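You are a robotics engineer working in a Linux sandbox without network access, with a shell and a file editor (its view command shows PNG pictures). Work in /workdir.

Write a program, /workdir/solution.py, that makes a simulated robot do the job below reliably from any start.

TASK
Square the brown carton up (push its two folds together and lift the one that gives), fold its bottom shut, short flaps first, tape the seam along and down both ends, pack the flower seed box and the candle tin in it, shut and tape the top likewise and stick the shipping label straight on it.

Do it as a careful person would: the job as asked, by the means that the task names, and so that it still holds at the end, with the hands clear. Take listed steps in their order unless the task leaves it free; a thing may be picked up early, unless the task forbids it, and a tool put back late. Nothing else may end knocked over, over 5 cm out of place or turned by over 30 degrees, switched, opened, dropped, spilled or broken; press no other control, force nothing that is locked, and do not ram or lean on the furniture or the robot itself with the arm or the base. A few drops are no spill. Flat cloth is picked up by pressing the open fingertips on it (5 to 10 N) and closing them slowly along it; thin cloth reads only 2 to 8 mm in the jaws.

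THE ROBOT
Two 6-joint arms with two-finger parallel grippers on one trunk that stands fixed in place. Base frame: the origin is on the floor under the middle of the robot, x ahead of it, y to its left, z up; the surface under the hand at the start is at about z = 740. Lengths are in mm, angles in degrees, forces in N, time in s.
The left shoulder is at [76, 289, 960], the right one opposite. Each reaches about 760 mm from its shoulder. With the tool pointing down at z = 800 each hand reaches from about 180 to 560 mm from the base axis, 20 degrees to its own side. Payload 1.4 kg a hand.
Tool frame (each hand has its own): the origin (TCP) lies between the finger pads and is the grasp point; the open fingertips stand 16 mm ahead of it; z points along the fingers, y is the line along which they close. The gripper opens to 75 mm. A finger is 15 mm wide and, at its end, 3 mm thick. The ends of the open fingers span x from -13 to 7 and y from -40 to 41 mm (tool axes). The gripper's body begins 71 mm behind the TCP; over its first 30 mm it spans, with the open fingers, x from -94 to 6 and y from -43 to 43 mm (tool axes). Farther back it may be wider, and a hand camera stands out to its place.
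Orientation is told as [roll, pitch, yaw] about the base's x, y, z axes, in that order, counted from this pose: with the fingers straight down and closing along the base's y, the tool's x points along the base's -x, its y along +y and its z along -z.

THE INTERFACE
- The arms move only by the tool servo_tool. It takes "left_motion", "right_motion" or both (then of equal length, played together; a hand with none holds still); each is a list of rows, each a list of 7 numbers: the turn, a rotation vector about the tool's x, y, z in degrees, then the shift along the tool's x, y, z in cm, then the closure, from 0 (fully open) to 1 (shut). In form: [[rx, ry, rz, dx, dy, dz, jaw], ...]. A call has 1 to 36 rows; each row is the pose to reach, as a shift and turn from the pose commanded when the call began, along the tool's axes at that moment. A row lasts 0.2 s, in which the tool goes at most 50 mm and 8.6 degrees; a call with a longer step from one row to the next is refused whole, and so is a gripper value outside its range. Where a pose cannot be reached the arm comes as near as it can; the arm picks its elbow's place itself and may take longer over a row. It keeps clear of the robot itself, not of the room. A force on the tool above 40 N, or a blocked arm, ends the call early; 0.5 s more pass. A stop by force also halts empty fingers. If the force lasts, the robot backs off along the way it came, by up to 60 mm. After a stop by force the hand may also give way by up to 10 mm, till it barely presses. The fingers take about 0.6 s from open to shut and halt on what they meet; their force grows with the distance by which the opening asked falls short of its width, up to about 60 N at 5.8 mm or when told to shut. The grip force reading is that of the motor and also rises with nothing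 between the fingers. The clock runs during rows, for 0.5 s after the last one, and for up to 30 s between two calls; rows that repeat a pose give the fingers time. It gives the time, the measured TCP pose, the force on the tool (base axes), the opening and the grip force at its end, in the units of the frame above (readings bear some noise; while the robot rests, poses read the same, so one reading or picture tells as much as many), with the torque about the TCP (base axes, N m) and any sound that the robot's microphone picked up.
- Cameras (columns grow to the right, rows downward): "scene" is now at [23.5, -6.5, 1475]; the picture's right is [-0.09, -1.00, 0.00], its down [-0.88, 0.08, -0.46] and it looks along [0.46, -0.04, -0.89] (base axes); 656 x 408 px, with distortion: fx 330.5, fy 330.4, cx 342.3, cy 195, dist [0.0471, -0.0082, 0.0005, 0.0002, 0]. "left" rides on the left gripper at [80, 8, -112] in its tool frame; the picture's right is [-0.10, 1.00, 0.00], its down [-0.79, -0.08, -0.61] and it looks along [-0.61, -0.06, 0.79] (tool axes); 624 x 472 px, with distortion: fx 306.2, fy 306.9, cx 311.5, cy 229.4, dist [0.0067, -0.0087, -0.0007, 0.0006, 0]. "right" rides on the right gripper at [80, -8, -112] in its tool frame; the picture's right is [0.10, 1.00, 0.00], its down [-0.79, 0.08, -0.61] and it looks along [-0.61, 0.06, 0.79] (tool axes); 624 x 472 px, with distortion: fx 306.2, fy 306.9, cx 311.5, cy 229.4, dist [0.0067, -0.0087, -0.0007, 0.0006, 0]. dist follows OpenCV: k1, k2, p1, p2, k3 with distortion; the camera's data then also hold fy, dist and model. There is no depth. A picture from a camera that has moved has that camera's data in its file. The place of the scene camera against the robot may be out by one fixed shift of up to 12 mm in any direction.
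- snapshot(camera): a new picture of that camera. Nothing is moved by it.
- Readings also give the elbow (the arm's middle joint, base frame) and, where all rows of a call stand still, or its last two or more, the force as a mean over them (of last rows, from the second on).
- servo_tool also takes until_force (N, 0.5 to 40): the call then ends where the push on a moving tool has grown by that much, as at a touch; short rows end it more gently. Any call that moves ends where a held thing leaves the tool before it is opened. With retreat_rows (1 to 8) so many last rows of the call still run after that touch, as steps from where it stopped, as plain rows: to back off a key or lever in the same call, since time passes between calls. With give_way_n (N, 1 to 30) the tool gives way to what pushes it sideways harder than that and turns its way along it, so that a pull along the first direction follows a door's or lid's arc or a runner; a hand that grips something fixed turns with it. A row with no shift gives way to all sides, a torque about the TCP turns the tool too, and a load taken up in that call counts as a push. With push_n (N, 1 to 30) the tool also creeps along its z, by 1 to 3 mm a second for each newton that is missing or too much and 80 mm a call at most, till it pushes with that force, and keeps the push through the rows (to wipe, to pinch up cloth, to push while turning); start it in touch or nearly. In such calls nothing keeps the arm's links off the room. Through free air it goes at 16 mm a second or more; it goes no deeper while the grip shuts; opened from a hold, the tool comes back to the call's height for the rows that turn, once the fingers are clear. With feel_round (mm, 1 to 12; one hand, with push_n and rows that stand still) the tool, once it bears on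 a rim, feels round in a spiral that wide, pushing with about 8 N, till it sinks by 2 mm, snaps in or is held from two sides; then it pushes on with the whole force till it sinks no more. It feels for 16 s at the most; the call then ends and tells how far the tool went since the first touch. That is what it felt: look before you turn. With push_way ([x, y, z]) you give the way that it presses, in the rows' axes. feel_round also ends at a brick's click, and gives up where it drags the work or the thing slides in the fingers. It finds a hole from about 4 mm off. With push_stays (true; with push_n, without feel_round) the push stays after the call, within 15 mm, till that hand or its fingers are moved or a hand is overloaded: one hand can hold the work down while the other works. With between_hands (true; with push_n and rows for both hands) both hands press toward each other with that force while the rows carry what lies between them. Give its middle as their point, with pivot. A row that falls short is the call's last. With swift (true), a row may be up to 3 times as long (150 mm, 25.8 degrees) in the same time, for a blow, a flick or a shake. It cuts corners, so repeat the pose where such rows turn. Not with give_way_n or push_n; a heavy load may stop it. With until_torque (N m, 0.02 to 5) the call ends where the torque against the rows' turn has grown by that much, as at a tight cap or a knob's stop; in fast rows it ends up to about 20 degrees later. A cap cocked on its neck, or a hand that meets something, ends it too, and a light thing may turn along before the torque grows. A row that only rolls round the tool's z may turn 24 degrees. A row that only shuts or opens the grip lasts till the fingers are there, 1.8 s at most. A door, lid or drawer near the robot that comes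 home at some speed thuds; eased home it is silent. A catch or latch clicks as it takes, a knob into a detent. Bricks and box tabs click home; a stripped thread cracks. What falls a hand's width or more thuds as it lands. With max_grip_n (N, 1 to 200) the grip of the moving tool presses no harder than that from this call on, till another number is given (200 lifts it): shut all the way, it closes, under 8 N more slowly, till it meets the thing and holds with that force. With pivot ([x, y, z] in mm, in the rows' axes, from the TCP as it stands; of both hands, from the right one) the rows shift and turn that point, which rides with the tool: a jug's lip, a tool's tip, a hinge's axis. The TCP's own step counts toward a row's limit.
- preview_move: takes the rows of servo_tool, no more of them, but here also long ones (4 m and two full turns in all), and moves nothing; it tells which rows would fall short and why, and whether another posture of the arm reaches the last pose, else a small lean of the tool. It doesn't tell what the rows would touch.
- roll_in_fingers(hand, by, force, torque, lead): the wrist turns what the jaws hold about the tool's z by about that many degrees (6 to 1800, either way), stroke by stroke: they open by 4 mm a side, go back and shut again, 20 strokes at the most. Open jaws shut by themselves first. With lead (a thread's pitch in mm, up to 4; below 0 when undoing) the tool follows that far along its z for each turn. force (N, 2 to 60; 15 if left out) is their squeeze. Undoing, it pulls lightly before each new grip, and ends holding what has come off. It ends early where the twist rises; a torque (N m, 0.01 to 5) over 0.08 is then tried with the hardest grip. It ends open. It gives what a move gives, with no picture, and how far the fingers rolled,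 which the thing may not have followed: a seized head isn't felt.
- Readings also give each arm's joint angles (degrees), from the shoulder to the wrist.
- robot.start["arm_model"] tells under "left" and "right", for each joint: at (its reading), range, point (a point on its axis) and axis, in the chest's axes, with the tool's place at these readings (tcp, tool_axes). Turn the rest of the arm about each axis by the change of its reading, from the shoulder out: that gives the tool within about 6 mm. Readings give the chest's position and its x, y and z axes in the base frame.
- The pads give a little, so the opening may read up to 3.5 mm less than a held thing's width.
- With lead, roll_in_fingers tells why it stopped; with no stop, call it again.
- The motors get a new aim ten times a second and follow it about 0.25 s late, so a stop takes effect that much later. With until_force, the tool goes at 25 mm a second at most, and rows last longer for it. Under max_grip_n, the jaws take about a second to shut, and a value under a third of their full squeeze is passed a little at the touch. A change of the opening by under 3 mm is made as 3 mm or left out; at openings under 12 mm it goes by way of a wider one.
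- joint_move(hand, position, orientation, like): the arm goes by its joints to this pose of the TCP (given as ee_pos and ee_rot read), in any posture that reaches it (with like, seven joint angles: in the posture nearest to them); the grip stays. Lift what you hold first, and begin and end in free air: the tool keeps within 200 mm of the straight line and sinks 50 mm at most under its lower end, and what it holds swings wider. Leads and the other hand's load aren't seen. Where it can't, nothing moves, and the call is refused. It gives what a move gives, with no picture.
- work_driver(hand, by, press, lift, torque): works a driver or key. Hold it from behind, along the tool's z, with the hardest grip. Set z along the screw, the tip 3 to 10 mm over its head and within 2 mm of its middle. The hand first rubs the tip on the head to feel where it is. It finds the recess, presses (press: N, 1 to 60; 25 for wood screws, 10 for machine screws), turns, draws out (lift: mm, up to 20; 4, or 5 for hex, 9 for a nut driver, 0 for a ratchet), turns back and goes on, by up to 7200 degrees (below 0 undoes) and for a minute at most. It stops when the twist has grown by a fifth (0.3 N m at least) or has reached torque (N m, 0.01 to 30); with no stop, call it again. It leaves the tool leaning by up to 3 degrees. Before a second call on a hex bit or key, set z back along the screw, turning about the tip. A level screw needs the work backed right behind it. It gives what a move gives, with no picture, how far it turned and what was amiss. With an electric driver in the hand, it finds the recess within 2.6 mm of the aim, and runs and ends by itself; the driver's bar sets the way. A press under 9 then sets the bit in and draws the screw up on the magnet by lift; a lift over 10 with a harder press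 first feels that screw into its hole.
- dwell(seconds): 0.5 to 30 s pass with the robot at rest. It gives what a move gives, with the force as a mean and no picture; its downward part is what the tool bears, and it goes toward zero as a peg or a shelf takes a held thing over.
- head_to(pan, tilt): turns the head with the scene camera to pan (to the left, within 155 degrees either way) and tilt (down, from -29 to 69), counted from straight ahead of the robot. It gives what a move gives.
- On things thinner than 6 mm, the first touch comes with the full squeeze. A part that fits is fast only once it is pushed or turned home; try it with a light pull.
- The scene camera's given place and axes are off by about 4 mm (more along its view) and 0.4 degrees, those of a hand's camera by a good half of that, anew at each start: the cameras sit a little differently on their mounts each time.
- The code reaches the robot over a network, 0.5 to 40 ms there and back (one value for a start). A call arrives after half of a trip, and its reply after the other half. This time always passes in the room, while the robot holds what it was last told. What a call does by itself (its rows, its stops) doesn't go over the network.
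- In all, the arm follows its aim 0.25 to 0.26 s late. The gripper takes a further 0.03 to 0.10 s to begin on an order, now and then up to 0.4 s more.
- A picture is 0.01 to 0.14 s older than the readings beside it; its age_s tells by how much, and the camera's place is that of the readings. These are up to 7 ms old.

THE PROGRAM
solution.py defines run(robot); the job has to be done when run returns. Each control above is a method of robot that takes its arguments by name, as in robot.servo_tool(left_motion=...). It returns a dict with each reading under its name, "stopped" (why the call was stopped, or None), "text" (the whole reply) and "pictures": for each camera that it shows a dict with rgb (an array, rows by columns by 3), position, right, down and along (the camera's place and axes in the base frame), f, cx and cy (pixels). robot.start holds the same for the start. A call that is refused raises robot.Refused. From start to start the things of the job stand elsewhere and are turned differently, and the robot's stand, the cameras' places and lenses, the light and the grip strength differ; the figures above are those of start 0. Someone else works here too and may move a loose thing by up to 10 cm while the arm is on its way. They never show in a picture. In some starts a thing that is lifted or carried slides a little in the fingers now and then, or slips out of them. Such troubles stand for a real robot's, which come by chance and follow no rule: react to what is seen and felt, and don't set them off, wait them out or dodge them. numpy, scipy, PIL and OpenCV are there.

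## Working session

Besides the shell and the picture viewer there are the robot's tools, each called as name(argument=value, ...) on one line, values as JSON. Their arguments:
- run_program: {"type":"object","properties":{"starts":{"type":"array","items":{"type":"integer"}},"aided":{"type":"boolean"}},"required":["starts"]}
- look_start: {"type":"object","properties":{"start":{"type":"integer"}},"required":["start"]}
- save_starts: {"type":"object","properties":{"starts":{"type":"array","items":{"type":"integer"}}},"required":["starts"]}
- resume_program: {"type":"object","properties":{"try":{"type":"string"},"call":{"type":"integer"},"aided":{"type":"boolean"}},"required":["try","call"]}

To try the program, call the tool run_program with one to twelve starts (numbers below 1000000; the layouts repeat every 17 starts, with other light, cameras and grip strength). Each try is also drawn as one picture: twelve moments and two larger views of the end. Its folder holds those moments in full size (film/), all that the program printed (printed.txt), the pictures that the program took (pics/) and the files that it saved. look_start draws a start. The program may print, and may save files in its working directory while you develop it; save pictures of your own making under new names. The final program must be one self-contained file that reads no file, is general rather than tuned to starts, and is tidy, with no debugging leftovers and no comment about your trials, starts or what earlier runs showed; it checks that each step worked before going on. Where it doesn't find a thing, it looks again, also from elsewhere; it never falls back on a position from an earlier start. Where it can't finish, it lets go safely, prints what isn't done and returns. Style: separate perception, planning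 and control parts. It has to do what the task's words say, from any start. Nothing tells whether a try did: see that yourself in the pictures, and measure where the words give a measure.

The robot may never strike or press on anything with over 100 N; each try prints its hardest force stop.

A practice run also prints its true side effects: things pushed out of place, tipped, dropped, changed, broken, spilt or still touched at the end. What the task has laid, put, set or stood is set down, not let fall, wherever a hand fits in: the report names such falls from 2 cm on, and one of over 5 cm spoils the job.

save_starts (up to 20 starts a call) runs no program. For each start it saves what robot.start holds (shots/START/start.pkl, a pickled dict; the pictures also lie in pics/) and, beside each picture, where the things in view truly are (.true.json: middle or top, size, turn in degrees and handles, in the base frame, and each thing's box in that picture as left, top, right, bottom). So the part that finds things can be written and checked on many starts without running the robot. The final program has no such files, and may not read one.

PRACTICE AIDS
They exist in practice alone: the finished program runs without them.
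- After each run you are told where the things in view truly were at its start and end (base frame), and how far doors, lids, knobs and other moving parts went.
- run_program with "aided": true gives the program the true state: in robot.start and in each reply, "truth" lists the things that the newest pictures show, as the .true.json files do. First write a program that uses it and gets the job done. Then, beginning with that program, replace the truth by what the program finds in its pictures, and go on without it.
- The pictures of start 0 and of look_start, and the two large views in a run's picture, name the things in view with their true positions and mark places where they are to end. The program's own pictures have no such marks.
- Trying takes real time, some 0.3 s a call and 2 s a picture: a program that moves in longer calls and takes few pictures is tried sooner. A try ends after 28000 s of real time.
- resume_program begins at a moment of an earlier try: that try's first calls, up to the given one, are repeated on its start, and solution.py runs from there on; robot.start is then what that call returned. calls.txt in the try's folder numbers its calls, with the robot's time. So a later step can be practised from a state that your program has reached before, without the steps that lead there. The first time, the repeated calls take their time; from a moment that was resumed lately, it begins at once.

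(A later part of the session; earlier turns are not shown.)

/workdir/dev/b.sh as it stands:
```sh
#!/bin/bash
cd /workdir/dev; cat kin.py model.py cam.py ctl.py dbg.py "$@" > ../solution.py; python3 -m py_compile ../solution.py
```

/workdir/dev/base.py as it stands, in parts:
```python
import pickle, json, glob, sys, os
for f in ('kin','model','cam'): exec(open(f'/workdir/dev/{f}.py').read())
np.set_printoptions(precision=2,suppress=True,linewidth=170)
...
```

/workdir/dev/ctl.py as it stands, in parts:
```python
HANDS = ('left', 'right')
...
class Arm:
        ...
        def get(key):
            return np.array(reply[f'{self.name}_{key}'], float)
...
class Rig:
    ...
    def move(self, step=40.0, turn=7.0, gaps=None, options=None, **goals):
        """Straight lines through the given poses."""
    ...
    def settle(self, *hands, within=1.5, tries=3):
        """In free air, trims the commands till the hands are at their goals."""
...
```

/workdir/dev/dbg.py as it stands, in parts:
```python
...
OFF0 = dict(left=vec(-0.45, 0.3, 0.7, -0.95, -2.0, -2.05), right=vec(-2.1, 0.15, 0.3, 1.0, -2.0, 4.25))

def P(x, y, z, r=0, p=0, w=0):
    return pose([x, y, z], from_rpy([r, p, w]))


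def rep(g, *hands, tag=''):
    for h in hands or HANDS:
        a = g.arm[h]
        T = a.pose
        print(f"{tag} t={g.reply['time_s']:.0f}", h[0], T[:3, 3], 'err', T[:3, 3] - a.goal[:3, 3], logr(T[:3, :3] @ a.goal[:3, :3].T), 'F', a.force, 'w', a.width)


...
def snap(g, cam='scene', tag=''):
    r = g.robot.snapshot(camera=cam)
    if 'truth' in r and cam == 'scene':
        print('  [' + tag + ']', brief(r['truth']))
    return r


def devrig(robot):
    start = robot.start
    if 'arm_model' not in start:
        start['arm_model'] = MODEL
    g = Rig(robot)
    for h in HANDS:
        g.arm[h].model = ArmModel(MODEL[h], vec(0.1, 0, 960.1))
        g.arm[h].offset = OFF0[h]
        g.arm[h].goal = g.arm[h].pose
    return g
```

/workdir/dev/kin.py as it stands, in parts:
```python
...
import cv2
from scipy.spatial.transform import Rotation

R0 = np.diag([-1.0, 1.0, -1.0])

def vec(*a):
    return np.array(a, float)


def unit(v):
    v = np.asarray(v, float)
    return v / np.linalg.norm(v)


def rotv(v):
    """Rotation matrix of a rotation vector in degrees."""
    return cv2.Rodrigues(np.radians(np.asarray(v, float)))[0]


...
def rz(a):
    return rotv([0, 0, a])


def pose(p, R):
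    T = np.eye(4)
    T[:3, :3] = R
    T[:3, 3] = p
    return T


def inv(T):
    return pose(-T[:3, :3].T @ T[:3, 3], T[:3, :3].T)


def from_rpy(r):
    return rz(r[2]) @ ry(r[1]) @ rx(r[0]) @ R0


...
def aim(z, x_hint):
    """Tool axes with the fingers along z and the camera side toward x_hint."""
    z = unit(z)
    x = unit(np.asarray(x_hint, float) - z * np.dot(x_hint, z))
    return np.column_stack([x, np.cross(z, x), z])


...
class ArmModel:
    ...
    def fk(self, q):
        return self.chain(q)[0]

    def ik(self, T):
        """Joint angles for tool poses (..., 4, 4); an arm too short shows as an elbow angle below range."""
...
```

View /workdir/tmp/a.png

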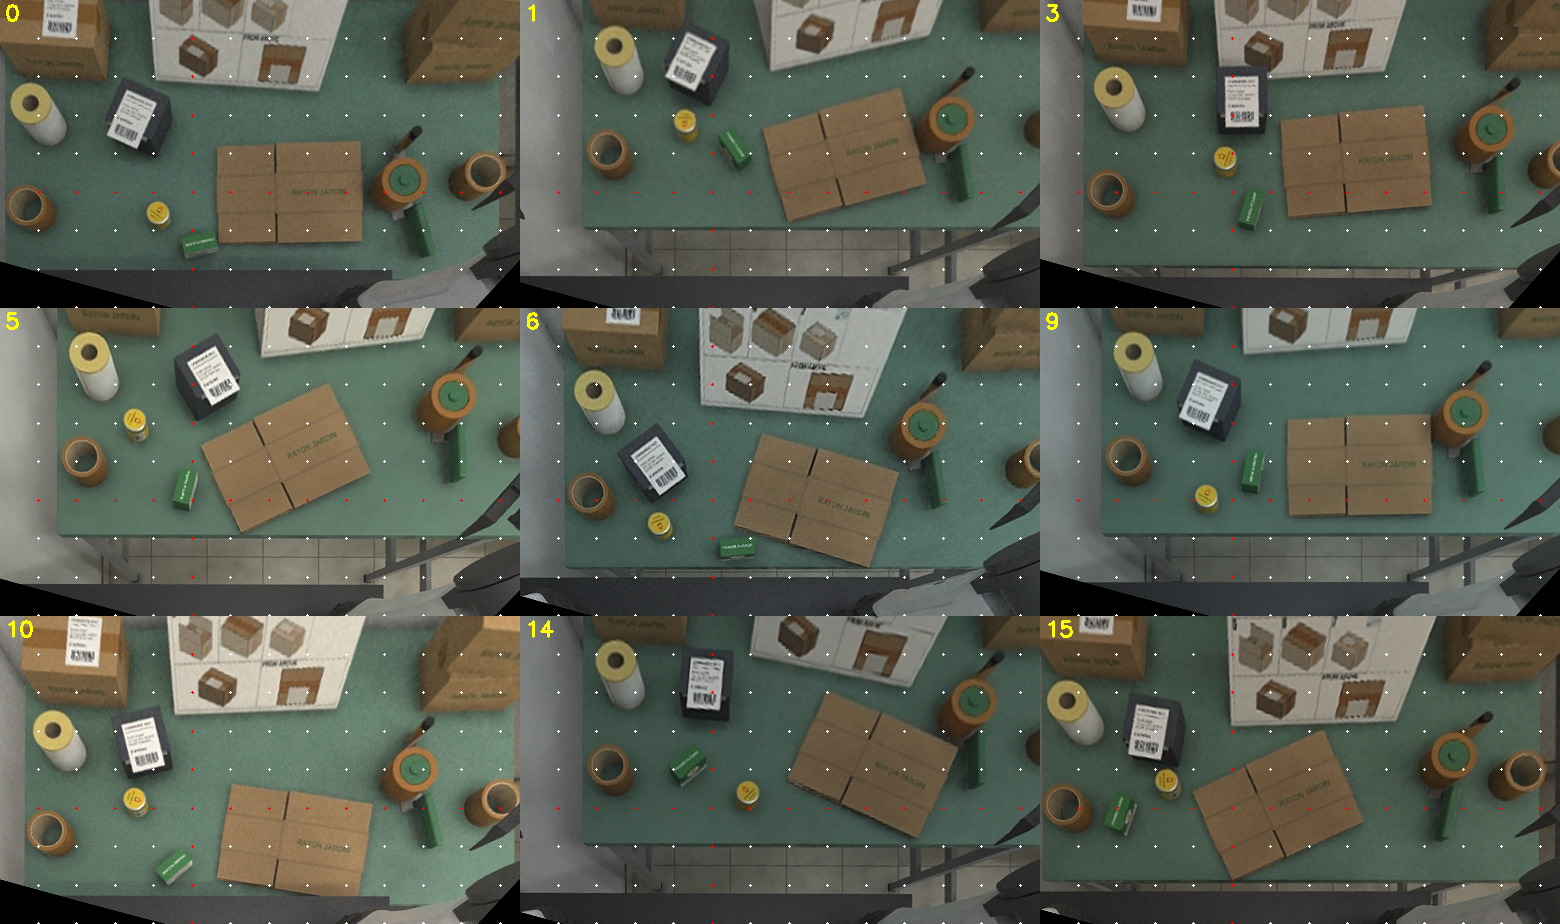

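```bash
cd /workdir; cat > dev/cam.py <<'E'
def apply(T, pts):
    return np.asarray(pts, float) @ T[:3, :3].T + T[:3, 3]


def shift(x, y, z):
    return pose([x, y, z], np.eye(3))


def flat_pose(x, y, yaw, z=None):
    """A frame on the table."""
    return pose([x, y, TABLE if z is None else z], rz(yaw))


def yaw_of(T):
    return math.degrees(math.atan2(T[1, 0], T[0, 0]))


def nudge(T, six):
    return T @ pose(six[:3], rotv(six[3:]))


def sample(image, px, outside=np.nan):
    """Bilinear values of a float image at pixel positions (..., 2)."""
    flat = np.asarray(px, np.float32).reshape(-1, 2)
    pad = -len(flat) % 1024
    grid = np.vstack([flat, np.zeros((pad, 2), np.float32)]).reshape(-1, 1024, 2)
    out = cv2.remap(image, grid[..., 0], grid[..., 1], cv2.INTER_LINEAR,
                    borderMode=cv2.BORDER_CONSTANT, borderValue=(outside,) * 4)
    return out.reshape((-1,) + image.shape[2:])[:len(flat)].reshape(np.shape(px)[:-1] + image.shape[2:])


class View:
    """A picture with its camera: projects points and casts rays."""

    def __init__(self, pic):
        self.rgb = np.ascontiguousarray(pic['rgb'], np.uint8)
        self.K = np.array([[pic['f'], 0, pic['cx']], [0, pic.get('fy', pic['f']), pic['cy']], [0, 0, 1.0]])
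        self.dist = np.array(pic.get('dist', np.zeros(5)), float)
        U, _, Vt = np.linalg.svd(np.column_stack([pic['right'], pic['down'], pic['along']]))
        self.T = self.told = pose(pic['position'], U @ Vt)
        self.smooth = cv2.GaussianBlur(self.rgb.astype(np.float32), (0, 0), 0.7)
        r, g, b = np.moveaxis(self.smooth, -1, 0)
        self.warm = (r - g) / (r + g + 10)
        self.grey = (r + g + b) / 3

    def project(self, pts, T=None):
        T = self.T if T is None else T
        c = (np.asarray(pts, float) - T[:3, 3]) @ T[:3, :3]
        z = np.maximum(c[..., 2], 1.0)
        x, y = c[..., 0] / z, c[..., 1] / z
        r2 = np.minimum(x * x + y * y, 4.0)
        k1, k2, p1, p2, k3 = self.dist
        g = 1 + r2 * (k1 + r2 * (k2 + r2 * k3))
        xd = x * g + 2 * p1 * x * y + p2 * (r2 + 2 * x * x)
        yd = y * g + p1 * (r2 + 2 * y * y) + 2 * p2 * x * y
        return np.stack([self.K[0, 0] * xd + self.K[0, 2], self.K[1, 1] * yd + self.K[1, 2]], -1)

    def rays(self, px):
        n = cv2.undistortPoints(np.asarray(px, float).reshape(-1, 1, 2), self.K, self.dist).reshape(-1, 2)
        return np.c_[n, np.ones(len(n))] @ self.T[:3, :3].T

    def on_level(self, px, z):
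        d = self.rays(px)
        return self.T[:3, 3] + d * ((z - self.T[2, 3]) / d[:, 2])[:, None]

    def read(self, image, pts, outside=np.nan):
        return sample(image, self.project(pts), outside)

    def normals(self, pts, along, outward, T=None):
        """Pixel positions of edge points and the unit normals of their edges in the picture."""
        p = self.project(pts, T)
        t = self.project(pts + along, T) - p
        n = np.c_[t[:, 1], -t[:, 0]] / (np.linalg.norm(t, axis=1)[:, None] + 1e-9)
        return p, n * np.sign(((self.project(pts + outward, T) - p) * n).sum(1))[:, None]

    def card_edges(self, p, n, reach):
        """Where brown card meets the green table along each normal; and which were found."""
        s = np.arange(-reach - 2.5, reach + 2.6, 0.5)
        warm = np.nan_to_num(sample(self.warm, p[:, None] + n[:, None] * s[:, None]))
        fall = (warm[:, 4:-6] - warm[:, 6:-4]) * ((warm[:, :-10] > 0.04) & (warm[:, 10:] < -0.05))
        weight = np.maximum(fall, 0) * (np.abs(np.arange(fall.shape[1]) - fall.argmax(1)[:, None]) <= 3)
        off = (weight * s[5:-5]).sum(1) / np.maximum(weight.sum(1), 1e-9)
        return p + n * off[:, None], fall.max(1) > 0.02
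E
cat > dev/per.py <<'E'
def flat_outline():
    """Edge points of the flat carton in its own frame: upper layer, lower layer, direction, outward."""
    left, right, long_v, short_v = -108.5, 258.5, 127.0, 124.0
    sides = [((left + 3, -short_v, 7.5), (36, -short_v, 11)), ((46, -long_v, 12.5), (right - 3, -long_v, 12.5)),
             ((right, 4 - long_v, 12.5), (right, -56, 12.5)), ((right + 4, -45, 12), (right + 4, 45, 12)),
             ((right, 56, 12.5), (right, long_v - 4, 12.5)), ((right - 3, long_v, 12.5), (46, long_v, 12.5)),
             ((36, short_v, 11), (left + 3, short_v, 7.5)), ((left, long_v - 4, 7), (left, 56, 7)),
             ((left - 3.5, 45, 7), (left - 3.5, -45, 7)), ((left, -56, 7), (left, 4 - long_v, 7))]
    upper, along = [], []
    for a, b in sides:
        n = round(math.dist(a, b) / 10)
        upper += list(np.linspace(a, b, n))
        along += [unit(np.subtract(b, a))] * n
    upper, along = np.array(upper), np.array(along)
    lower = upper.copy()
    lower[:, 2] = 5 * np.clip((upper[:, 0] - 110) / 150, 0, 1)
    ends = np.abs(along[:, 0]) > 0.9
    lower[ends, 1] = np.sign(upper[ends, 1]) * np.where(upper[ends, 0] < 110, long_v, short_v)
    return upper, lower, along, np.cross(along, [0, 0, 1])


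FLAT = flat_outline()


def flat_edges(view, camera, carton, reach):
    upper, _, along, outward = FLAT
    R = carton[:3, :3]
    p, n = view.normals(apply(carton, upper), along @ R.T, outward @ R.T, camera)
    found, ok = view.card_edges(p, n, reach)
    return found[ok], n[ok], ok


def flat_misfit(view, camera, carton, edges):
    found, n, ok = edges
    return np.maximum(*[((view.project(apply(carton, layer[ok]), camera) - found) * n).sum(1) for layer in FLAT[:2]])


def find_flat_carton(view):
    """Frame of the flat carton (middle of its lower long wall, x toward the fold that lifts), or None."""
    cell = 4.0
    xs, ys = np.arange(100, 850, cell), np.arange(-800, 400, cell)
    grid = np.stack(np.broadcast_arrays(xs[:, None], ys[None], TABLE + 9), -1)
    warm = np.nan_to_num(view.read(view.warm, grid))
    brown = ((warm > 0.04) & (warm < 0.25)).astype(np.float32) - (warm < -0.05)
    k = np.arange(-64, 65) * cell
    best = (-1, None)
    for yaw in range(-180, 0, 3):
        local = np.stack(np.broadcast_arrays(k[:, None], k[None], 0), -1) @ rz(yaw)
        edge = np.maximum(np.abs(local[..., 0]) - 185, np.abs(local[..., 1]) - 126)
        inner, rim = edge < 0, (edge >= 0) & (edge < 16)
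        score = cv2.filter2D(brown, -1, (0.7 * inner / inner.sum() - 0.3 * rim / rim.sum()).astype(np.float32),
                             borderType=cv2.BORDER_CONSTANT)
        i, j = np.unravel_index(score.argmax(), score.shape)
        if score[i, j] > best[0]:
            best = (score[i, j], flat_pose(xs[i], ys[j], yaw) @ shift(-75, 0, 0))
    if best[0] < 0.7:
        return None
    x = vec(*best[1][:2, 3], yaw_of(best[1]))
    for reach in (6, 3):
        edges = flat_edges(view, view.T, flat_pose(*x), reach)
        x = least_squares(lambda y: flat_misfit(view, view.T, flat_pose(*y), edges), x, loss='cauchy').x
    return flat_pose(*x)


class Calibration:
    """Joint offsets, camera mounts and the scene camera's place, from pictures of the flat carton."""
    JOINT, MOUNT, SCENE = [2.5] * 6, [2.3, 2.3, 4.5, 0.25, 0.25, 0.25], [8, 8, 10, 0.4, 0.4, 0.4]
    SPREAD = np.array(JOINT + MOUNT + JOINT + MOUNT + SCENE + [30, 30, 5])

    def __init__(self, models):
        self.models = models
        self.x = np.zeros(len(self.SPREAD))

    def offset(self, hand, x=None):
        return (self.x if x is None else x)[12 * HANDS.index(hand):][:6]

    def camera(self, view, x=None):
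        x = self.x if x is None else x
        if view.name == 'scene':
            return nudge(view.told, x[24:30])
        part = x[12 * HANDS.index(view.name):][:12]
        model = self.models[view.name]
        return nudge(model.fk(model.ik(view.tool) + part[:6]) @ inv(view.tool) @ view.told, part[6:])

    def fit(self, views, carton):
        """Returns the carton's frame and the median misfit in pixels of each picture."""
        seen = vec(*carton[:2, 3], yaw_of(carton))
        edges = [self.own_edges(v, carton) for v in views]

        def misfits(x):
            frame = flat_pose(*(seen + x[30:]))
            return [flat_misfit(v, self.camera(v, x), frame, e) for v, e in zip(views, edges)]

        def residual(y, scale):
            r = np.concatenate(misfits(y * self.SPREAD))
            return np.r_[np.sign(r) * scale * np.sqrt(np.log1p((r / scale) ** 2)) / 2.5, y]

        for scale in (6.0, 2.0, 1.5):
            self.x = least_squares(residual, self.x / self.SPREAD, args=(scale,), max_nfev=12).x * self.SPREAD
            carton = flat_pose(*(seen + self.x[30:]))
            edges = [flat_edges(v, self.camera(v), carton, 2 + scale * 1.5) for v in views]
        return carton, [np.median(np.abs(r)) if len(r) > 15 else 9.0 for r in misfits(self.x)]

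    def own_edges(self, view, carton):
        """The carton's outline in one picture, found with that camera's place left free."""
        camera, six = self.camera(view), np.zeros(6)
        for reach in (8, 4) if view.name == 'scene' else (50, 30, 15, 8, 5):
            edges = flat_edges(view, nudge(camera, six), carton, reach)
            six = least_squares(lambda y: np.r_[flat_misfit(view, nudge(camera, y), carton, edges), y / [20, 20, 20, 4, 4, 4]],
                                six, loss='cauchy', f_scale=reach / 8, max_nfev=10).x
        return edges
E
sed -i 's/^from scipy.spatial.transform import Rotation/from scipy.optimize import least_squares\nfrom scipy.spatial.transform import Rotation/; s/^R0 = np.diag/TABLE = 740.0\nHANDS = ("left", "right")\nR0 = np.diag/' dev/kin.py
sed -i "s/('kin','model','cam')/('kin','model','cam','per')/" dev/base.py
cat > tmp/an7.py <<'E'
exec(open('/workdir/dev/base.py').read())
import time
for s in (0,1,3,5,6,9,10,14,15):
    log,r,th=pickle.load(open(f'/workdir/runs/007_start{s}/log.pkl','rb'))
    t=time.time()
    sv=View(r['pictures']['scene']); sv.name='scene'
    C=find_flat_carton(sv)
    views=[sv]
    for l in log:
        v=View(l['pic']); v.name=h=l['h']; v.tool=pose(l['last'][h+'_ee_pos'],from_rpy(l['last'][h+'_ee_rot'])); views.append(v)
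    cal=Calibration(M); C2,mis=cal.fit(views,C)
    tr=vec(*th['brown carton']['centre'][:2],th['brown carton']['yaw'])
    np.set_printoptions(precision=1)
    print(s,'err0',vec(*C[:2,3],yaw_of(C))-tr,'err',vec(*C2[:2,3],yaw_of(C2))-tr,'mis',np.max(mis).round(1),np.mean(mis).round(2),'t',round(time.time()-t,1))
    print('    L',cal.x[:6],cal.x[6:9],'R',cal.x[12:18],cal.x[18:21],'S',cal.x[24:30])
E
python3 tmp/an7.py
```

```text
0 err0 [15.1 -6.3 -0.6] err [-4.8 -4.2 -0.8] mis 1.0 0.45 t 3.7
    L [-0.1  0.1  0.8 -0.7 -1.9 -1.1] [ 1.4  1.3 -9.9] R [-2.5  1.   0.5  0.8 -2.2  3.3] [ 0.5  2.6 -3.9] S [ 2.3 11.1 -0.9 -0.4  0.1  0.2]
1 err0 [ 0.3 -1.3  0.1] err [8.9 5.8 1. ] mis 9.0 1.58 t 4.9
    L [-2.  -0.4  1.4  1.6 -0.2  1.7] [-0.3 -2.9 -3.5] R [ 0.8 -0.3  0.3 -2.3  0.  -2.5] [ 2.7 -1.5 -4.7] S [-4.  -3.5  9.3  0.1 -0.3 -0.3]
3 err0 [-0.5 -7.2 -0.4] err [-0.4 -4.9 -1.3] mis 3.6 0.68 t 5.9
    L [ 1.1 -0.1  1.2 -2.8  1.3  1.4] [-0.1  3.1 -3.8] R [-1.1 -0.3  0.6  0.1 -0.1  3.3] [ 0.8 -0.4 -3.2] S [-1.  -0.5 11.1 -0.1  0.1  0.3]
5 err0 [ 0.2 11.3 -0. ] err [-2.1 -6.2 -0.2] mis 9.0 1.3 t 5.7
    L [-1.2 -0.9  5.2 -6.1 -2.  -0.9] [ -5.3   1.7 -11.3] R [-0.4 -0.1  0.4  0.   0.6 -3.7] [ 1.6 -2.3  3.7] S [10.2 -1.2  5.6  0.   0.5 -0. ]
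6 err0 [16.7 -2.4 -0.4] err [ 4.9 -3.9 -1. ] mis 1.1 0.59 t 5.3
    L [ 0.6  0.4  0.3 -3.   0.5  1.5] [-0.5  4.7 -4. ] R [-0.7  0.4 -0.1 -1.5  0.  -1.1] [-0.6  3.2 -3. ] S [ 2.3  5.4 -5.  -0.2  0.2  0.2]
9 err0 [ 5.9  0.7 -0.4] err [-7.6  0.5 -0.9] mis 1.1 0.49 t 4.7
    L [ 0.4  0.4  0.7  0.1 -0.1 -3.3] [ 0.9  2.8 -9.1] R [-0.8 -0.4  1.1  1.  -0.9  1.9] [-0.1  2.1 -2.7] S [ 1.9  6.9 -6.9 -0.2  0.1  0.3]
10 err0 [-10.2  -1.3  -0.1] err [ 5.  -1.6  0. ] mis 2.8 0.64 t 5.6
    L [-1.8  4.1 -3.4  4.2 -0.5 -1.3] [-0.7  1.1 -7.5] R [ 0.6  0.6  0.  -2.2  2.3  1.6] [-0.5  3.3  2.4] S [-1.3 -7.7 10.1  0.3 -0.1 -0. ]
14 err0 [-0.7 -9.2 -0.3] err [ 3.6 -0.1  0.1] mis 2.0 0.53 t 4.9
    L [-0.6  0.5  0.4  1.   0.4 -1.6] [-0.3 -0.7 -0.5] R [ 0.4 -0.2  0.3 -1.1  1.5  3.3] [-0.5  1.2 -0.2] S [-3.6 -1.6  7.5  0.  -0.2 -0. ]
15 err0 [ 3.3  0.6 -0.2] err [2.8 0.3 0.6] mis 1.7 0.53 t 4.9
    L [-1.3  0.3  0.2  0.2 -1.7 -1.7] [-1.1  1.3 -4. ] R [-2.   0.8 -0.  -0.7 -3.7  0.1] [ 2.2  2.3 -1.2] S [-0.8  2.2 13.6 -0.1 -0.  -0.2]
```

```bash
cd /workdir
python3 - <<'E'
s=open('/workdir/dev/dbg.py').read()
s=s.replace("def P(x,","""OFFS = {0: OFF0, 15: dict(left=vec(-1.3, 0.3, 0.2, 0.2, -1.7, -1.7), right=vec(-2, 0.8, 0, -0.7, -3.7, 0.1))}


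def tip(frame, p, z, x):
    R = aim(z, x)
    return frame @ pose(np.asarray(p, float) - R @ vec(1.5, 0, 15), R)


def sc(a):
    return math.sin(math.radians(a)), math.cos(math.radians(a))


def P(x,""",1).replace("def devrig(robot):","def devrig(robot, lay=0):").replace("= OFF0[h]","= OFFS[lay][h]")
s+='''

def save(g):
    """Notes the commanded state for a later resume."""
    print('STATE', {h: [[round(float(x), 2) for x in a.model.ik(a.command)], [round(float(x), 2) for x in a.model.ik(a.goal)], float(a.gap)] for h, a in g.arm.items()})


def load(g, state):
    for h, (c, q, gap) in state.items():
        a = g.arm[h]
        a.command, a.goal, a.gap = a.model.fk(c), a.model.fk(q), gap
'''
open('/workdir/dev/dbg.py','w').write(s)
E
sed -i 's/cam.py ctl.py/cam.py per.py ctl.py/' dev/b.sh
cat > dev/exp5.py <<'E'
def run(robot):
    g = devrig(robot, 15)
    C = flat_pose(371, -47, -65.6)
    robot.head_to(pan=-14, tilt=58)
    def L(u, z, t=45): s, c = sc(t); return tip(C, (u, 0, z), (s, 0, -c), (0, -1, 0))
    def R(u, z, t=35): s, c = sc(t); return tip(C, (u, 0, z), (-s, 0, -c), (0, -1, 0))
    g.move(left=[L(-130, 100), L(-130, 20)], right=[R(280, 100), R(280, 20)], gaps=dict(left=0, right=0))
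    g.settle(*HANDS); rep(g)
    g.move(left=L(-125, -3), right=R(275, -3), step=5); rep(g)
    g.move(left=L(-110, -2), right=R(262, -1), step=5); rep(g); snap(g)
    g.move(right=R(252, 0), step=3); rep(g); snap(g)
    for a in (10, 25, 45, 70, 90, 105):
        s, c = sc(a)
        r = 141 if a < 50 else 138
        g.move(right=R(110 + r * c + 3 * s, 2 + r * s - 3 * c), step=8); rep(g, tag=str(a)); snap(g)
        if a in (90, 105):
            T = g.right.goal
            g.move(right=R(230, 140), step=10); snap(g, tag='released')
            robot.dwell(seconds=3); snap(g, tag='later')
            g.move(right=T, step=8)
    save(g)
E
dev/b.sh exp5.py
```

```text
(no output)
```

run_program(starts=[15], aided=true)

```text
start 15: the program ran to its end; ended at 44 s after 32 calls; force stops 0; side effects: wo carton is still touched; picture: runs/008_start15/film.png
truly, at the start (base frame, mm): brown carton middle [369.0, -47.0, 742.0], turned -66.0 degrees; flower seed box middle [374.0, 279.0, 760.0], turned -20.0 degrees; brown carton inside top [329.0, -65.0, 818.0], turned -66.0 degrees; candle tin middle [447.0, 159.0, 761.0], turned -176.0 degrees; shipping label middle [537.0, 191.0, 815.0], turned -100.0 degrees; brown carton left bottom flap middle [277.0, -50.0, 748.0], turned to 0.0 degrees (shut 90.0, open 0.0); brown carton front bottom flap middle [288.0, -84.0, 742.0], turned to 0.0 degrees (shut 90.0, open 0.0); brown carton left wall middle [355.0, -15.0, 748.0], turned to 2.0 degrees (shut 90.0, open 0.0); brown carton left top flap middle [432.0, 20.0, 748.0], turned to 0.0 degrees (shut 90.0, open 0.0); brown carton back bottom flap middle [350.0, -220.0, 751.0], turned to 0.0 degrees (shut 90.0, open 0.0); brown carton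 front top flap middle [450.0, -10.0, 742.0], turned to 0.0 degrees (shut 90.0, open 0.0); brown carton back wall middle [431.0, -183.0, 751.0], turned to 178.0 degrees (shut 90.0, open 0.0); brown carton back top flap middle [512.0, -147.0, 751.0], turned to 0.0 degrees (shut 90.0, open 0.0); spare tape roll middle [385.0, 405.0, 764.0], turned -90.0 degrees; label feeder middle [563.0, 186.0, 777.0], turned -100.0 degrees; spare printer roll middle [605.0, 375.0, 780.0], turned -90.0 degrees
truly, at the end (base frame, mm): brown carton middle [379.0, -46.0, 742.0], turned -62.0 degrees; flower seed box middle [374.0, 279.0, 760.0], turned -20.0 degrees; brown carton inside top [340.0, -67.0, 818.0], turned -62.0 degrees; candle tin middle [447.0, 159.0, 761.0], turned -176.0 degrees; shipping label middle [537.0, 191.0, 815.0], turned -100.0 degrees; brown carton left wall middle [363.0, -15.0, 748.0], turned to 2.0 degrees (shut 90.0, open 0.0); brown carton left top flap middle [437.0, 25.0, 748.0], turned to 0.1 degrees (shut 90.0, open 0.0); brown carton left bottom flap middle [288.0, -56.0, 748.0], turned to -0.2 degrees (shut 90.0, open 0.0); brown carton front top flap middle [458.0, -4.0, 742.0], turned to 0.2 degrees (shut 90.0, open 0.0); brown carton front bottom flap middle [301.0, -88.0, 742.0], turned to 0.6 degrees (shut 90.0, open 0.0); brown carton back wall middle [450.0, -178.0, 751.0], turned to 178.0 degrees (shut 90.0, open 0.0); brown carton back bottom flap middle [372.0, -220.0, 752.0], turned to -1.0 degrees (shut 90.0, open 0.0); brown carton back top flap middle [528.0, -136.0, 752.0], turned to -1.1 degrees (shut 90.0, open 0.0); label feeder middle [563.0, 186.0, 777.0], turned -100.0 degrees; leaflet middle [710.0, -205.0, 873.0], turned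 -88.0 degrees; spare tape roll middle [385.0, 405.0, 764.0], turned -90.0 degrees
truly, parts that move: brown carton left bottom flap turns from 90 (shut) to 0 (open) degrees: 0 at the start, -0.2 to 0 on the way, -0.2 at the end; brown carton front bottom flap turns from 90 (shut) to 0 (open) degrees: 0 at the start, 0 to 0.6 on the way, 0.6 at the end; brown carton left wall turns from 90 (shut) to 0 (open) degrees: 2 at the start, 2 to 2 on the way, 2 at the end; brown carton left top flap turns from 90 (shut) to 0 (open) degrees: 0 at the start, 0 to 0.1 on the way, 0.1 at the end; brown carton back bottom flap turns from 90 (shut) to 0 (open) degrees: 0 at the start, -1 to 0 on the way, -1 at the end; brown carton front top flap turns from 90 (shut) to 0 (open) degrees: 0 at the start, 0 to 0.2 on the way, 0.2 at the end; brown carton back wall turns from 90 (shut) to 0 (open) degrees: 178 at the start, 178 to 178 on the way, 178 at the end; brown carton back top flap turns from 90 (shut) to 0 (open) degrees: 0 at the start, -1.2 to 0 on the way, -1.1 at the end
.1] F [ 5.  -3.2 -1.4] w 0.0
  [] BB=0 BT=0 Bw=178 FB=0 FT=-0 LB=0 LT=0 Lw=2 carton [370, -45, 757] yaw -65.0 tilt 8; gun [460, -531, 769] yaw -11.0 tilt 0;
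UNREACHABLE right [  0.1  61.6  46.8  88.8  62.7 -31.2]
45 t=16 l [323.4  69.1 751.9] err [0.9 5.7 3.3] [-0.3  0.7  1.1] F [-3.  10.   9.4] w 0.0
45 t=16 r [ 486.6 -273.1  840.1] err [ 23.2 -26.  -11.8] [-3.4 -6.3 -0. ] F [ 3.2 -6.2  0.6] w 0.0
  [] BB=0 BT=0 Bw=178 FB=0 FT=-0 LB=0 LT=0 Lw=2 carton [370, -42, 768] yaw -65.0 tilt 14; gun [460, -531, 769] yaw -11.0 tilt 0;
UNREACHABLE right [  0.8  60.1  48.6  88.   62.5 -30.4]
70 t=18 l [323.4  69.2 751.8] err [0.9 5.8 3.2] [-0.2  0.8  1.1] F [-3.3 11.5 12.8] w 0.0
70 t=18 r [ 484.5 -256.7  879. ] err [ 42.4 -56.8  -4. ] [ -8.2 -12.3  -0.4] F [  7.4 -13.5   4.3] w 0.0
  [] BB=0 BT=0 Bw=178 FB=0 FT=-0 LB=0 LT=0 Lw=2 carton [370, -38, 780] yaw -64.0 tilt 20; gun [460, -531, 769] yaw -11.0 tilt 0;
90 t=20 l [322.4  70.3 751.4] err [-0.1  6.8  2.8] [-0.4  1.3  1.1] F [-4.3 16.5 14.5] w 0.0
90 t=20 r [ 501.1 -236.2  894.8] err [ 78.5 -79.1   2.5] [-11.5 -20.7  -1.3] F [ 12.3 -18.7   8.9] w 0.0
  [] BB=0 BT=0 Bw=178 FB=0 FT=-0 LB=0 LT=0 Lw=2 carton [375, -33, 785] yaw -60.0 tilt 23; gun [460, -531, 769] yaw -11.0 tilt 0;
UNREACHABLE right [ -1.8  68.   25.1 105.1  63.3 -33.3]
  [released] BB=-1 BT=-1 Bw=178 FB=1 FT=0 LB=-0 LT=0 Lw=2 carton [377, -44, 742] yaw -61.0 tilt 0; gun [460, -531, 769] yaw -11.0 tilt 0;
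  [later] BB=-1 BT=-1 Bw=178 FB=1 FT=0 LB=-0 LT=0 Lw=2 carton [379, -46, 742] yaw -62.0 tilt 0; gun [460, -531, 769] yaw -11.0 tilt 0;
UNREACHABLE right [ -1.   64.5  32.  101.3  63.1 -32.4]
105 t=32 l [324.2  66.2 751.7] err [1.7 2.7 3.1] [-0.4  0.5  0.7] F [-1.7  3.9  5.5] w 0.0
105 t=32 r [ 406.5 -124.8  886.3] err [-1.3 -0.3 -2. ] [ 0.   0.5 -0.2] F [2.3 0.5 0.1] w 0.0
  [] BB=-1 BT=-1 Bw=178 FB=1 FT=0 LB=-0 LT=0 Lw=2 carton [379, -46, 742] yaw -62.0 tilt 0;
UNREACHABLE right [ -1.8  68.   25.1 105.1  63.3 -33.3]
  [released] BB=-1 BT=-1 Bw=178 FB=1 FT=0 LB=-0 LT=0 Lw=2 carton [379, -46, 742] yaw -62.0 tilt 0; gun [460, -531, 769] yaw -11.0 tilt 0;
  [later] BB=-1 BT=-1 Bw=178 FB=1 FT=0 LB=-0 LT=0 Lw=2 carton [379, -46, 742] yaw -62.0 tilt 0; gun [460, -531, 769] yaw -11.0 tilt 0;
UNREACHABLE right [ -1.   64.5  31.9 101.3  63.1 -32.4]
STATE {'left': [[25.17, 37.02, 143.6, -37.61, 63.85, 59.68], [23.67, 36.72, 144.4, -37.76, 61.8, 57.58], 0.0], 'right': [[16.24, 42.46, 72.51, 71.76, 59.0, -12.28], [14.04, 43.86, 71.91, 71.41, 55.65, -12.58], 0.0]}
```

```bash
cd /workdir; r=$(ls -d runs/* | tail -1); cat $r/printed.txt | cut -c1-170
```

```text
UNREACHABLE right [ -6.7  82.2   6.5 112.1  65.  -38.6]
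 t=7 l [314.7  80.5 771. ] err [ 0.4 -1.2  0.4] [-0.1 -0.4 -0.3] F [-0.4  0.6  0.6] w 0.0
 t=7 r [ 541.9 -317.   749. ] err [ 50.3  -7.8 -23.3] [ -2.3 -15.2   0.2] F [-0.4  0.   0.5] w 0.0
UNREACHABLE right [ -6.6  89.2  10.8 100.7  64.9 -38.5]
 t=8 l [317.7  76.8 751.8] err [ 1.4 -0.3  4.2] [-0.5 -0.4 -0.1] F [-1.7  3.6  5.7] w 0.0
 t=8 r [ 541.2 -315.2  748. ] err [ 51.7 -10.5  -1.3] [ -2.2 -14.8  -0.2] F [ 0.7 -1.2  6.4] w 0.0
UNREACHABLE right [ -5.8  90.   13.1  97.2  64.7 -37.6]
 t=10 l [322.1  71.3 751.6] err [-0.4  7.8  3. ] [-0.5  1.2  1.2] F [-3.7 12.4 13.6] w 0.0
 t=10 r [ 498.3 -295.7  749.3] err [14.1 -2.9 -2. ] [-0.2 -4.  -0.4] F [ 4.5 -0.5  0.3] w 0.0
  [] BB=0 BT=0 Bw=178 FB=0 FT=0 LB=0 LT=0 Lw=2 carton [369, -47, 742] yaw -66.0 tilt 0; gun [460, -531, 769] yaw -11.0 tilt 0;
UNREACHABLE right [ -4.7  81.7  29.8  88.3  64.3 -36.5]
 t=11 l [323.4  69.1 751.9] err [0.9 5.7 3.3] [-0.3  0.7  1.1] F [-1.7  7.9  7.4] w 0.0
 t=11 r [ 484.  -289.2  749.4] err [ 4.  -5.5 -2.9] [-0.2 -1.4 -0.4] F [ 3.1 -2.7  0.2] w 0.0
  [] BB=0 BT=0 Bw=178 FB=0 FT=0 LB=0 LT=0 Lw=2 carton [369, -46, 742] yaw -66.0 tilt 0; gun [460, -531, 769] yaw -11.0 tilt 0;
UNREACHABLE right [ -3.7  75.5  36.8  87.   64.  -35.4]
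10 t=12 l [323.4  69.1 751.9] err [0.9 5.7 3.3] [-0.3  0.7  1.1] F [-2.6  9.   8.3] w 0.0
10 t=12 r [ 483.8 -288.3  767.8] err [ 4.8 -7.  -8. ] [-0.7 -1.6 -0. ] F [ 0.1 -1.8 -0.2] w 0.0
  [] BB=0 BT=0 Bw=178 FB=0 FT=0 LB=0 LT=0 Lw=2 carton [369, -46, 747] yaw -66.0 tilt 3; gun [460, -531, 769] yaw -11.0 tilt 0;
UNREACHABLE right [ -2.7  69.9  39.9  88.9  63.6 -34.3]
25 t=14 l [323.4  69.1 751.9] err [0.9 5.7 3.3] [-0.3  0.7  1.1] F [-2.6  9.5  9.1] w 0.0
25 t=14 r [ 487.4 -283.4  799.7] err [ 12.7 -11.5 -11.5] [-1.4 -3.4  0.1] F [ 5.  -3.2 -1.4] w 0.0
  [] BB=0 BT=0 Bw=178 FB=0 FT=-0 LB=0 LT=0 Lw=2 carton [370, -45, 757] yaw -65.0 tilt 8; gun [460, -531, 769] yaw -11.0 tilt 0;
UNREACHABLE right [  0.1  61.6  46.8  88.8  62.7 -31.2]
45 t=16 l [323.4  69.1 751.9] err [0.9 5.7 3.3] [-0.3  0.7  1.1] F [-3.  10.   9.4] w 0.0
45 t=16 r [ 486.6 -273.1  840.1] err [ 23.2 -26.  -11.8] [-3.4 -6.3 -0. ] F [ 3.2 -6.2  0.6] w 0.0
  [] BB=0 BT=0 Bw=178 FB=0 FT=-0 LB=0 LT=0 Lw=2 carton [370, -42, 768] yaw -65.0 tilt 14; gun [460, -531, 769] yaw -11.0 tilt 0;
UNREACHABLE right [  0.8  60.1  48.6  88.   62.5 -30.4]
70 t=18 l [323.4  69.2 751.8] err [0.9 5.8 3.2] [-0.2  0.8  1.1] F [-3.3 11.5 12.8] w 0.0
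70 t=18 r [ 484.5 -256.7  879. ] err [ 42.4 -56.8  -4. ] [ -8.2 -12.3  -0.4] F [  7.4 -13.5   4.3] w 0.0
  [] BB=0 BT=0 Bw=178 FB=0 FT=-0 LB=0 LT=0 Lw=2 carton [370, -38, 780] yaw -64.0 tilt 20; gun [460, -531, 769] yaw -11.0 tilt 0;
90 t=20 l [322.4  70.3 751.4] err [-0.1  6.8  2.8] [-0.4  1.3  1.1] F [-4.3 16.5 14.5] w 0.0
90 t=20 r [ 501.1 -236.2  894.8] err [ 78.5 -79.1   2.5] [-11.5 -20.7  -1.3] F [ 12.3 -18.7   8.9] w 0.0
  [] BB=0 BT=0 Bw=178 FB=0 FT=-0 LB=0 LT=0 Lw=2 carton [375, -33, 785] yaw -60.0 tilt 23; gun [460, -531, 769] yaw -11.0 tilt 0;
UNREACHABLE right [ -1.8  68.   25.1 105.1  63.3 -33.3]
  [released] BB=-1 BT=-1 Bw=178 FB=1 FT=0 LB=-0 LT=0 Lw=2 carton [377, -44, 742] yaw -61.0 tilt 0; gun [460, -531, 769] yaw -11.0 tilt 0;
  [later] BB=-1 BT=-1 Bw=178 FB=1 FT=0 LB=-0 LT=0 Lw=2 carton [379, -46, 742] yaw -62.0 tilt 0; gun [460, -531, 769] yaw -11.0 tilt 0;
UNREACHABLE right [ -1.   64.5  32.  101.3  63.1 -32.4]
105 t=32 l [324.2  66.2 751.7] err [1.7 2.7 3.1] [-0.4  0.5  0.7] F [-1.7  3.9  5.5] w 0.0
105 t=32 r [ 406.5 -124.8  886.3] err [-1.3 -0.3 -2. ] [ 0.   0.5 -0.2] F [2.3 0.5 0.1] w 0.0
  [] BB=-1 BT=-1 Bw=178 FB=1 FT=0 LB=-0 LT=0 Lw=2 carton [379, -46, 742] yaw -62.0 tilt 0;
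UNREACHABLE right [ -1.8  68.   25.1 105.1  63.3 -33.3]
  [released] BB=-1 BT=-1 Bw=178 FB=1 FT=0 LB=-0 LT=0 Lw=2 carton [379, -46, 742] yaw -62.0 tilt 0; gun [460, -531, 769] yaw -11.0 tilt 0;
  [later] BB=-1 BT=-1 Bw=178 FB=1 FT=0 LB=-0 LT=0 Lw=2 carton [379, -46, 742] yaw -62.0 tilt 0; gun [460, -531, 769] yaw -11.0 tilt 0;
UNREACHABLE right [ -1.   64.5  31.9 101.3  63.1 -32.4]
STATE {'left': [[25.17, 37.02, 143.6, -37.61, 63.85, 59.68], [23.67, 36.72, 144.4, -37.76, 61.8, 57.58], 0.0], 'right': [[16.24, 42.46, 72.51, 71.76, 59.0, -12.28], [14.0
```

```bash
cd /workdir; cat > dev/exp5.py <<'E'
def run(robot):
    g = devrig(robot, 15)
    C = flat_pose(371, -47, -65.6)
    robot.head_to(pan=-14, tilt=58)
    def L(u, z, t=50): s, c = sc(t); return tip(C, (u, 0, z), (s, 0, -c), (0, -1, 0))
    def R(u, z, t=50): s, c = sc(t); return tip(C, (u, 0, z), rz(-25) @ (-s, 0, -c), (0, -1, 0))
    g.move(left=[L(-130, 100), L(-130, 20)], right=[R(280, 100), R(280, 20)], gaps=dict(left=0, right=0))
    g.settle(*HANDS); rep(g)
    g.move(left=L(-125, 0), right=R(275, 0), step=5); rep(g)
    for k, u in enumerate((262, 250, 235, 220, 210, 200)):
        g.move(left=L(-112 + 2 * k, 1), right=R(u, 1), step=3); rep(g); snap(g)
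    snap(g, 'left'); snap(g, 'right')
    save(g)
E
dev/b.sh exp5.py
```

```text
(no output)
```

run_program(starts=[15], aided=true)

```text
start 15: the program ran to its end; ended at 16 s after 18 calls; force stops 0; side effects: wo carton is still touched; wo carton right is still touched; picture: runs/009_start15/film.png
truly, at the start (base frame, mm): brown carton middle [369.0, -47.0, 742.0], turned -66.0 degrees; flower seed box middle [374.0, 279.0, 760.0], turned -20.0 degrees; brown carton inside top [329.0, -65.0, 818.0], turned -66.0 degrees; candle tin middle [447.0, 159.0, 761.0], turned -176.0 degrees; shipping label middle [537.0, 191.0, 815.0], turned -100.0 degrees; brown carton left bottom flap middle [277.0, -50.0, 748.0], turned to 0.0 degrees (shut 90.0, open 0.0); brown carton front bottom flap middle [288.0, -84.0, 742.0], turned to 0.0 degrees (shut 90.0, open 0.0); brown carton left wall middle [355.0, -15.0, 748.0], turned to 2.0 degrees (shut 90.0, open 0.0); brown carton left top flap middle [432.0, 20.0, 748.0], turned to 0.0 degrees (shut 90.0, open 0.0); brown carton back bottom flap middle [350.0, -220.0, 751.0], turned to 0.0 degrees (shut 90.0, open 0.0); brown carton front top flap middle [450.0, -10.0, 742.0], turned to 0.0 degrees (shut 90.0, open 0.0); brown carton back wall middle [431.0, -183.0, 751.0], turned to 178.0 degrees (shut 90.0, open 0.0); brown carton back top flap middle [512.0, -147.0, 751.0], turned to 0.0 degrees (shut 90.0, open 0.0); spare tape roll middle [385.0, 405.0, 764.0], turned -90.0 degrees; label feeder middle [563.0, 186.0, 777.0], turned -100.0 degrees; spare printer roll middle [605.0, 375.0, 780.0], turned -90.0 degrees
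truly, at the end (base frame, mm): brown carton middle [375.0, -45.0, 742.0], turned -65.0 degrees; flower seed box middle [374.0, 279.0, 760.0], turned -20.0 degrees; brown carton inside top [335.0, -64.0, 819.0], turned -65.0 degrees; candle tin middle [447.0, 159.0, 761.0], turned -176.0 degrees; shipping label middle [537.0, 191.0, 815.0], turned -100.0 degrees; brown carton right wall middle [453.0, -213.0, 744.0], turned to 2.0 degrees (shut 90.0, open 0.0); brown carton left wall middle [360.0, -13.0, 748.0], turned to 2.0 degrees (shut 90.0, open 0.0); brown carton left bottom flap middle [283.0, -49.0, 748.0], turned to 0.0 degrees (shut 90.0, open 0.0); brown carton right bottom flap middle [376.0, -248.0, 744.0], turned to -0.0 degrees (shut 90.0, open 0.0); brown carton back wall middle [438.0, -181.0, 751.0], turned to 178.0 degrees (shut 90.0, open 0.0); brown carton left top flap middle [437.0, 23.0, 748.0], turned to 0.0 degrees (shut 90.0, open 0.0); brown carton back bottom flap middle [357.0, -218.0, 751.0], turned to 0.0 degrees (shut 90.0, open 0.0); brown carton front bottom flap middle [294.0, -82.0, 742.0], turned to -0.0 degrees (shut 90.0, open 0.0); brown carton back top flap middle [519.0, -144.0, 751.0], turned to 0.0 degrees (shut 90.0, open 0.0); brown carton front top flap middle [456.0, -8.0, 742.0], turned to -0.0 degrees (shut 90.0, open 0.0); green tape gun middle [460.0, -531.0, 769.0], turned -11.0 degrees
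truly, parts that move: brown carton left bottom flap turns from 90 (shut) to 0 (open) degrees: 0 at the start, 0 to 0 on the way, 0 at the end; brown carton front bottom flap turns from 90 (shut) to 0 (open) degrees: 0 at the start, 0 to 0 on the way, -0 at the end; brown carton left wall turns from 90 (shut) to 0 (open) degrees: 2 at the start, 2 to 2 on the way, 2 at the end; brown carton left top flap turns from 90 (shut) to 0 (open) degrees: 0 at the start, 0 to 0 on the way, 0 at the end; brown carton back bottom flap turns from 90 (shut) to 0 (open) degrees: 0 at the start, 0 to 0 on the way, 0 at the end; brown carton front top flap turns from 90 (shut) to 0 (open) degrees: 0 at the start, 0 to 0 on the way, -0 at the end; brown carton back wall turns from 90 (shut) to 0 (open) degrees: 178 at the start, 178 to 178 on the way, 178 at the end; brown carton back top flap turns from 90 (shut) to 0 (open) degrees: 0 at the start, 0 to 0 on the way, 0 at the end
 t=5 l [314.6  82.  768.6] err [ 0.7 -0.5 -1. ] [-0.  -0.3 -0.1] F [0.5 0.6 0.8] w 0.0
 t=5 r [ 488.3 -313.   770.2] err [0.3 0.2 0.2] [0.4 0.  0.3] F [-2.7  1.2  0.3] w 0.0
 t=6 l [317.8  77.6 751.3] err [ 1.8 -0.3  1.7] [-0.2 -0.2  0.1] F [-1.   0.7  2.5] w 0.0
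 t=6 r [ 485.8 -308.8  750.5] err [-0.1 -0.1  0.6] [ 0.1  0.1 -0. ] F [-0.5 -0.7  0.3] w 0.0
 t=8 l [323.   68.9 751.3] err [1.6 2.8 0.7] [-0.3  0.2  0.6] F [-1.4  5.1  3.3] w 0.0
 t=8 r [ 478.2 -296.6  747.9] err [-2.3  0.2 -3.1] [ 0.1  0.6 -0.1] F [ 3.7 -2.1 -0.7] w 0.0
  [] BB=0 BT=0 Bw=178 FB=0 FT=0 LB=0 LT=0 Lw=2 carton [369, -47, 742] yaw -66.0 tilt 0; gun [460, -531, 769] yaw -11.0 tilt 0;
 t=9 l [323.   68.6 751.3] err [0.8 4.3 0.7] [-0.3  0.3  0.7] F [-1.   5.2  4.1] w 0.0
 t=9 r [ 478.8 -294.8  747.8] err [ 3.2 -8.9 -3.2] [-0.7 -1.3 -0.8] F [ 1.7 -4.1 -0.1] w 0.0
  [] BB=0 BT=0 Bw=178 FB=0 FT=0 LB=0 LT=0 Lw=2 carton [370, -47, 742] yaw -65.0 tilt 0; gun [460, -531, 769] yaw -11.0 tilt 0;
 t=11 l [323.1  68.5 751.2] err [0.1 6.1 0.6] [-0.3  0.4  0.8] F [-2.8  9.2  7.7] w 0.0
 t=11 r [ 479.7 -293.2  748.2] err [ 10.3 -21.   -2.8] [-2.2 -3.1 -1.2] F [ 2.2 -6.3  0.7] w 0.0
  [] BB=0 BT=0 Bw=178 FB=-0 FT=-0 LB=0 LT=0 Lw=2 carton [371, -47, 742] yaw -65.0 tilt 0; gun [460, -531, 769] yaw -11.0 tilt 0;
 t=13 l [322.1  68.1 751.3] err [-1.8  7.5  0.6] [-0.5  0.8  0.6] F [-3.4  8.4  7.5] w 0.0
 t=13 r [ 481.  -291.   748.6] err [ 17.8 -32.5  -2.4] [-4.3 -4.8 -1.6] F [ 3.4 -9.8  2.9] w 0.0
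  [] BB=0 BT=0 Bw=178 FB=-0 FT=-0 LB=0 LT=0 Lw=2 carton [373, -46, 742] yaw -65.0 tilt 0; gun [460, -531, 769] yaw -11.0 tilt 0;
 t=14 l [316.3  65.5 751.1] err [-8.3  6.7  0.4] [-0.7  2.  -0.2] F [-4.1 10.1  8.6] w 0.0
 t=14 r [ 481.6 -289.7  748.7] err [ 22.5 -40.3  -2.3] [-5.5 -6.2 -1.8] F [  2.7 -11.6   3.6] w 0.0
  [] BB=0 BT=0 Bw=178 FB=-0 FT=-0 LB=0 LT=0 Lw=2 carton [374, -45, 742] yaw -65.0 tilt 0; gun [460, -531, 769] yaw -11.0 tilt 0;
 t=15 l [314.3  64.1 751. ] err [-11.2   7.2   0.4] [-0.9  2.7 -0.4] F [-5.1  9.7 10.1] w 0.0
 t=15 r [ 483.9 -288.1  749. ] err [ 28.9 -47.7  -2. ] [-6.8 -7.4 -2.4] F [  2.3 -13.5   3.3] w 0.0
  [] BB=0 BT=0 Bw=178 FB=-0 FT=-0 LB=0 LT=0 Lw=2 carton [375, -45, 742] yaw -65.0 tilt 0; gun [460, -531, 769] yaw -11.0 tilt 0;
STATE {'left': [[24.79, 40.21, 144.63, -46.59, 61.01, 61.77], [23.29, 39.91, 145.43, -46.74, 58.96, 59.67], 0.0], 'right': [[-5.65, 58.7, 81.03, 48.37, 43.89, -27.58], [-7.85, 60.1, 80.43, 48.02, 40.54, -27.88], 0.0]}
```

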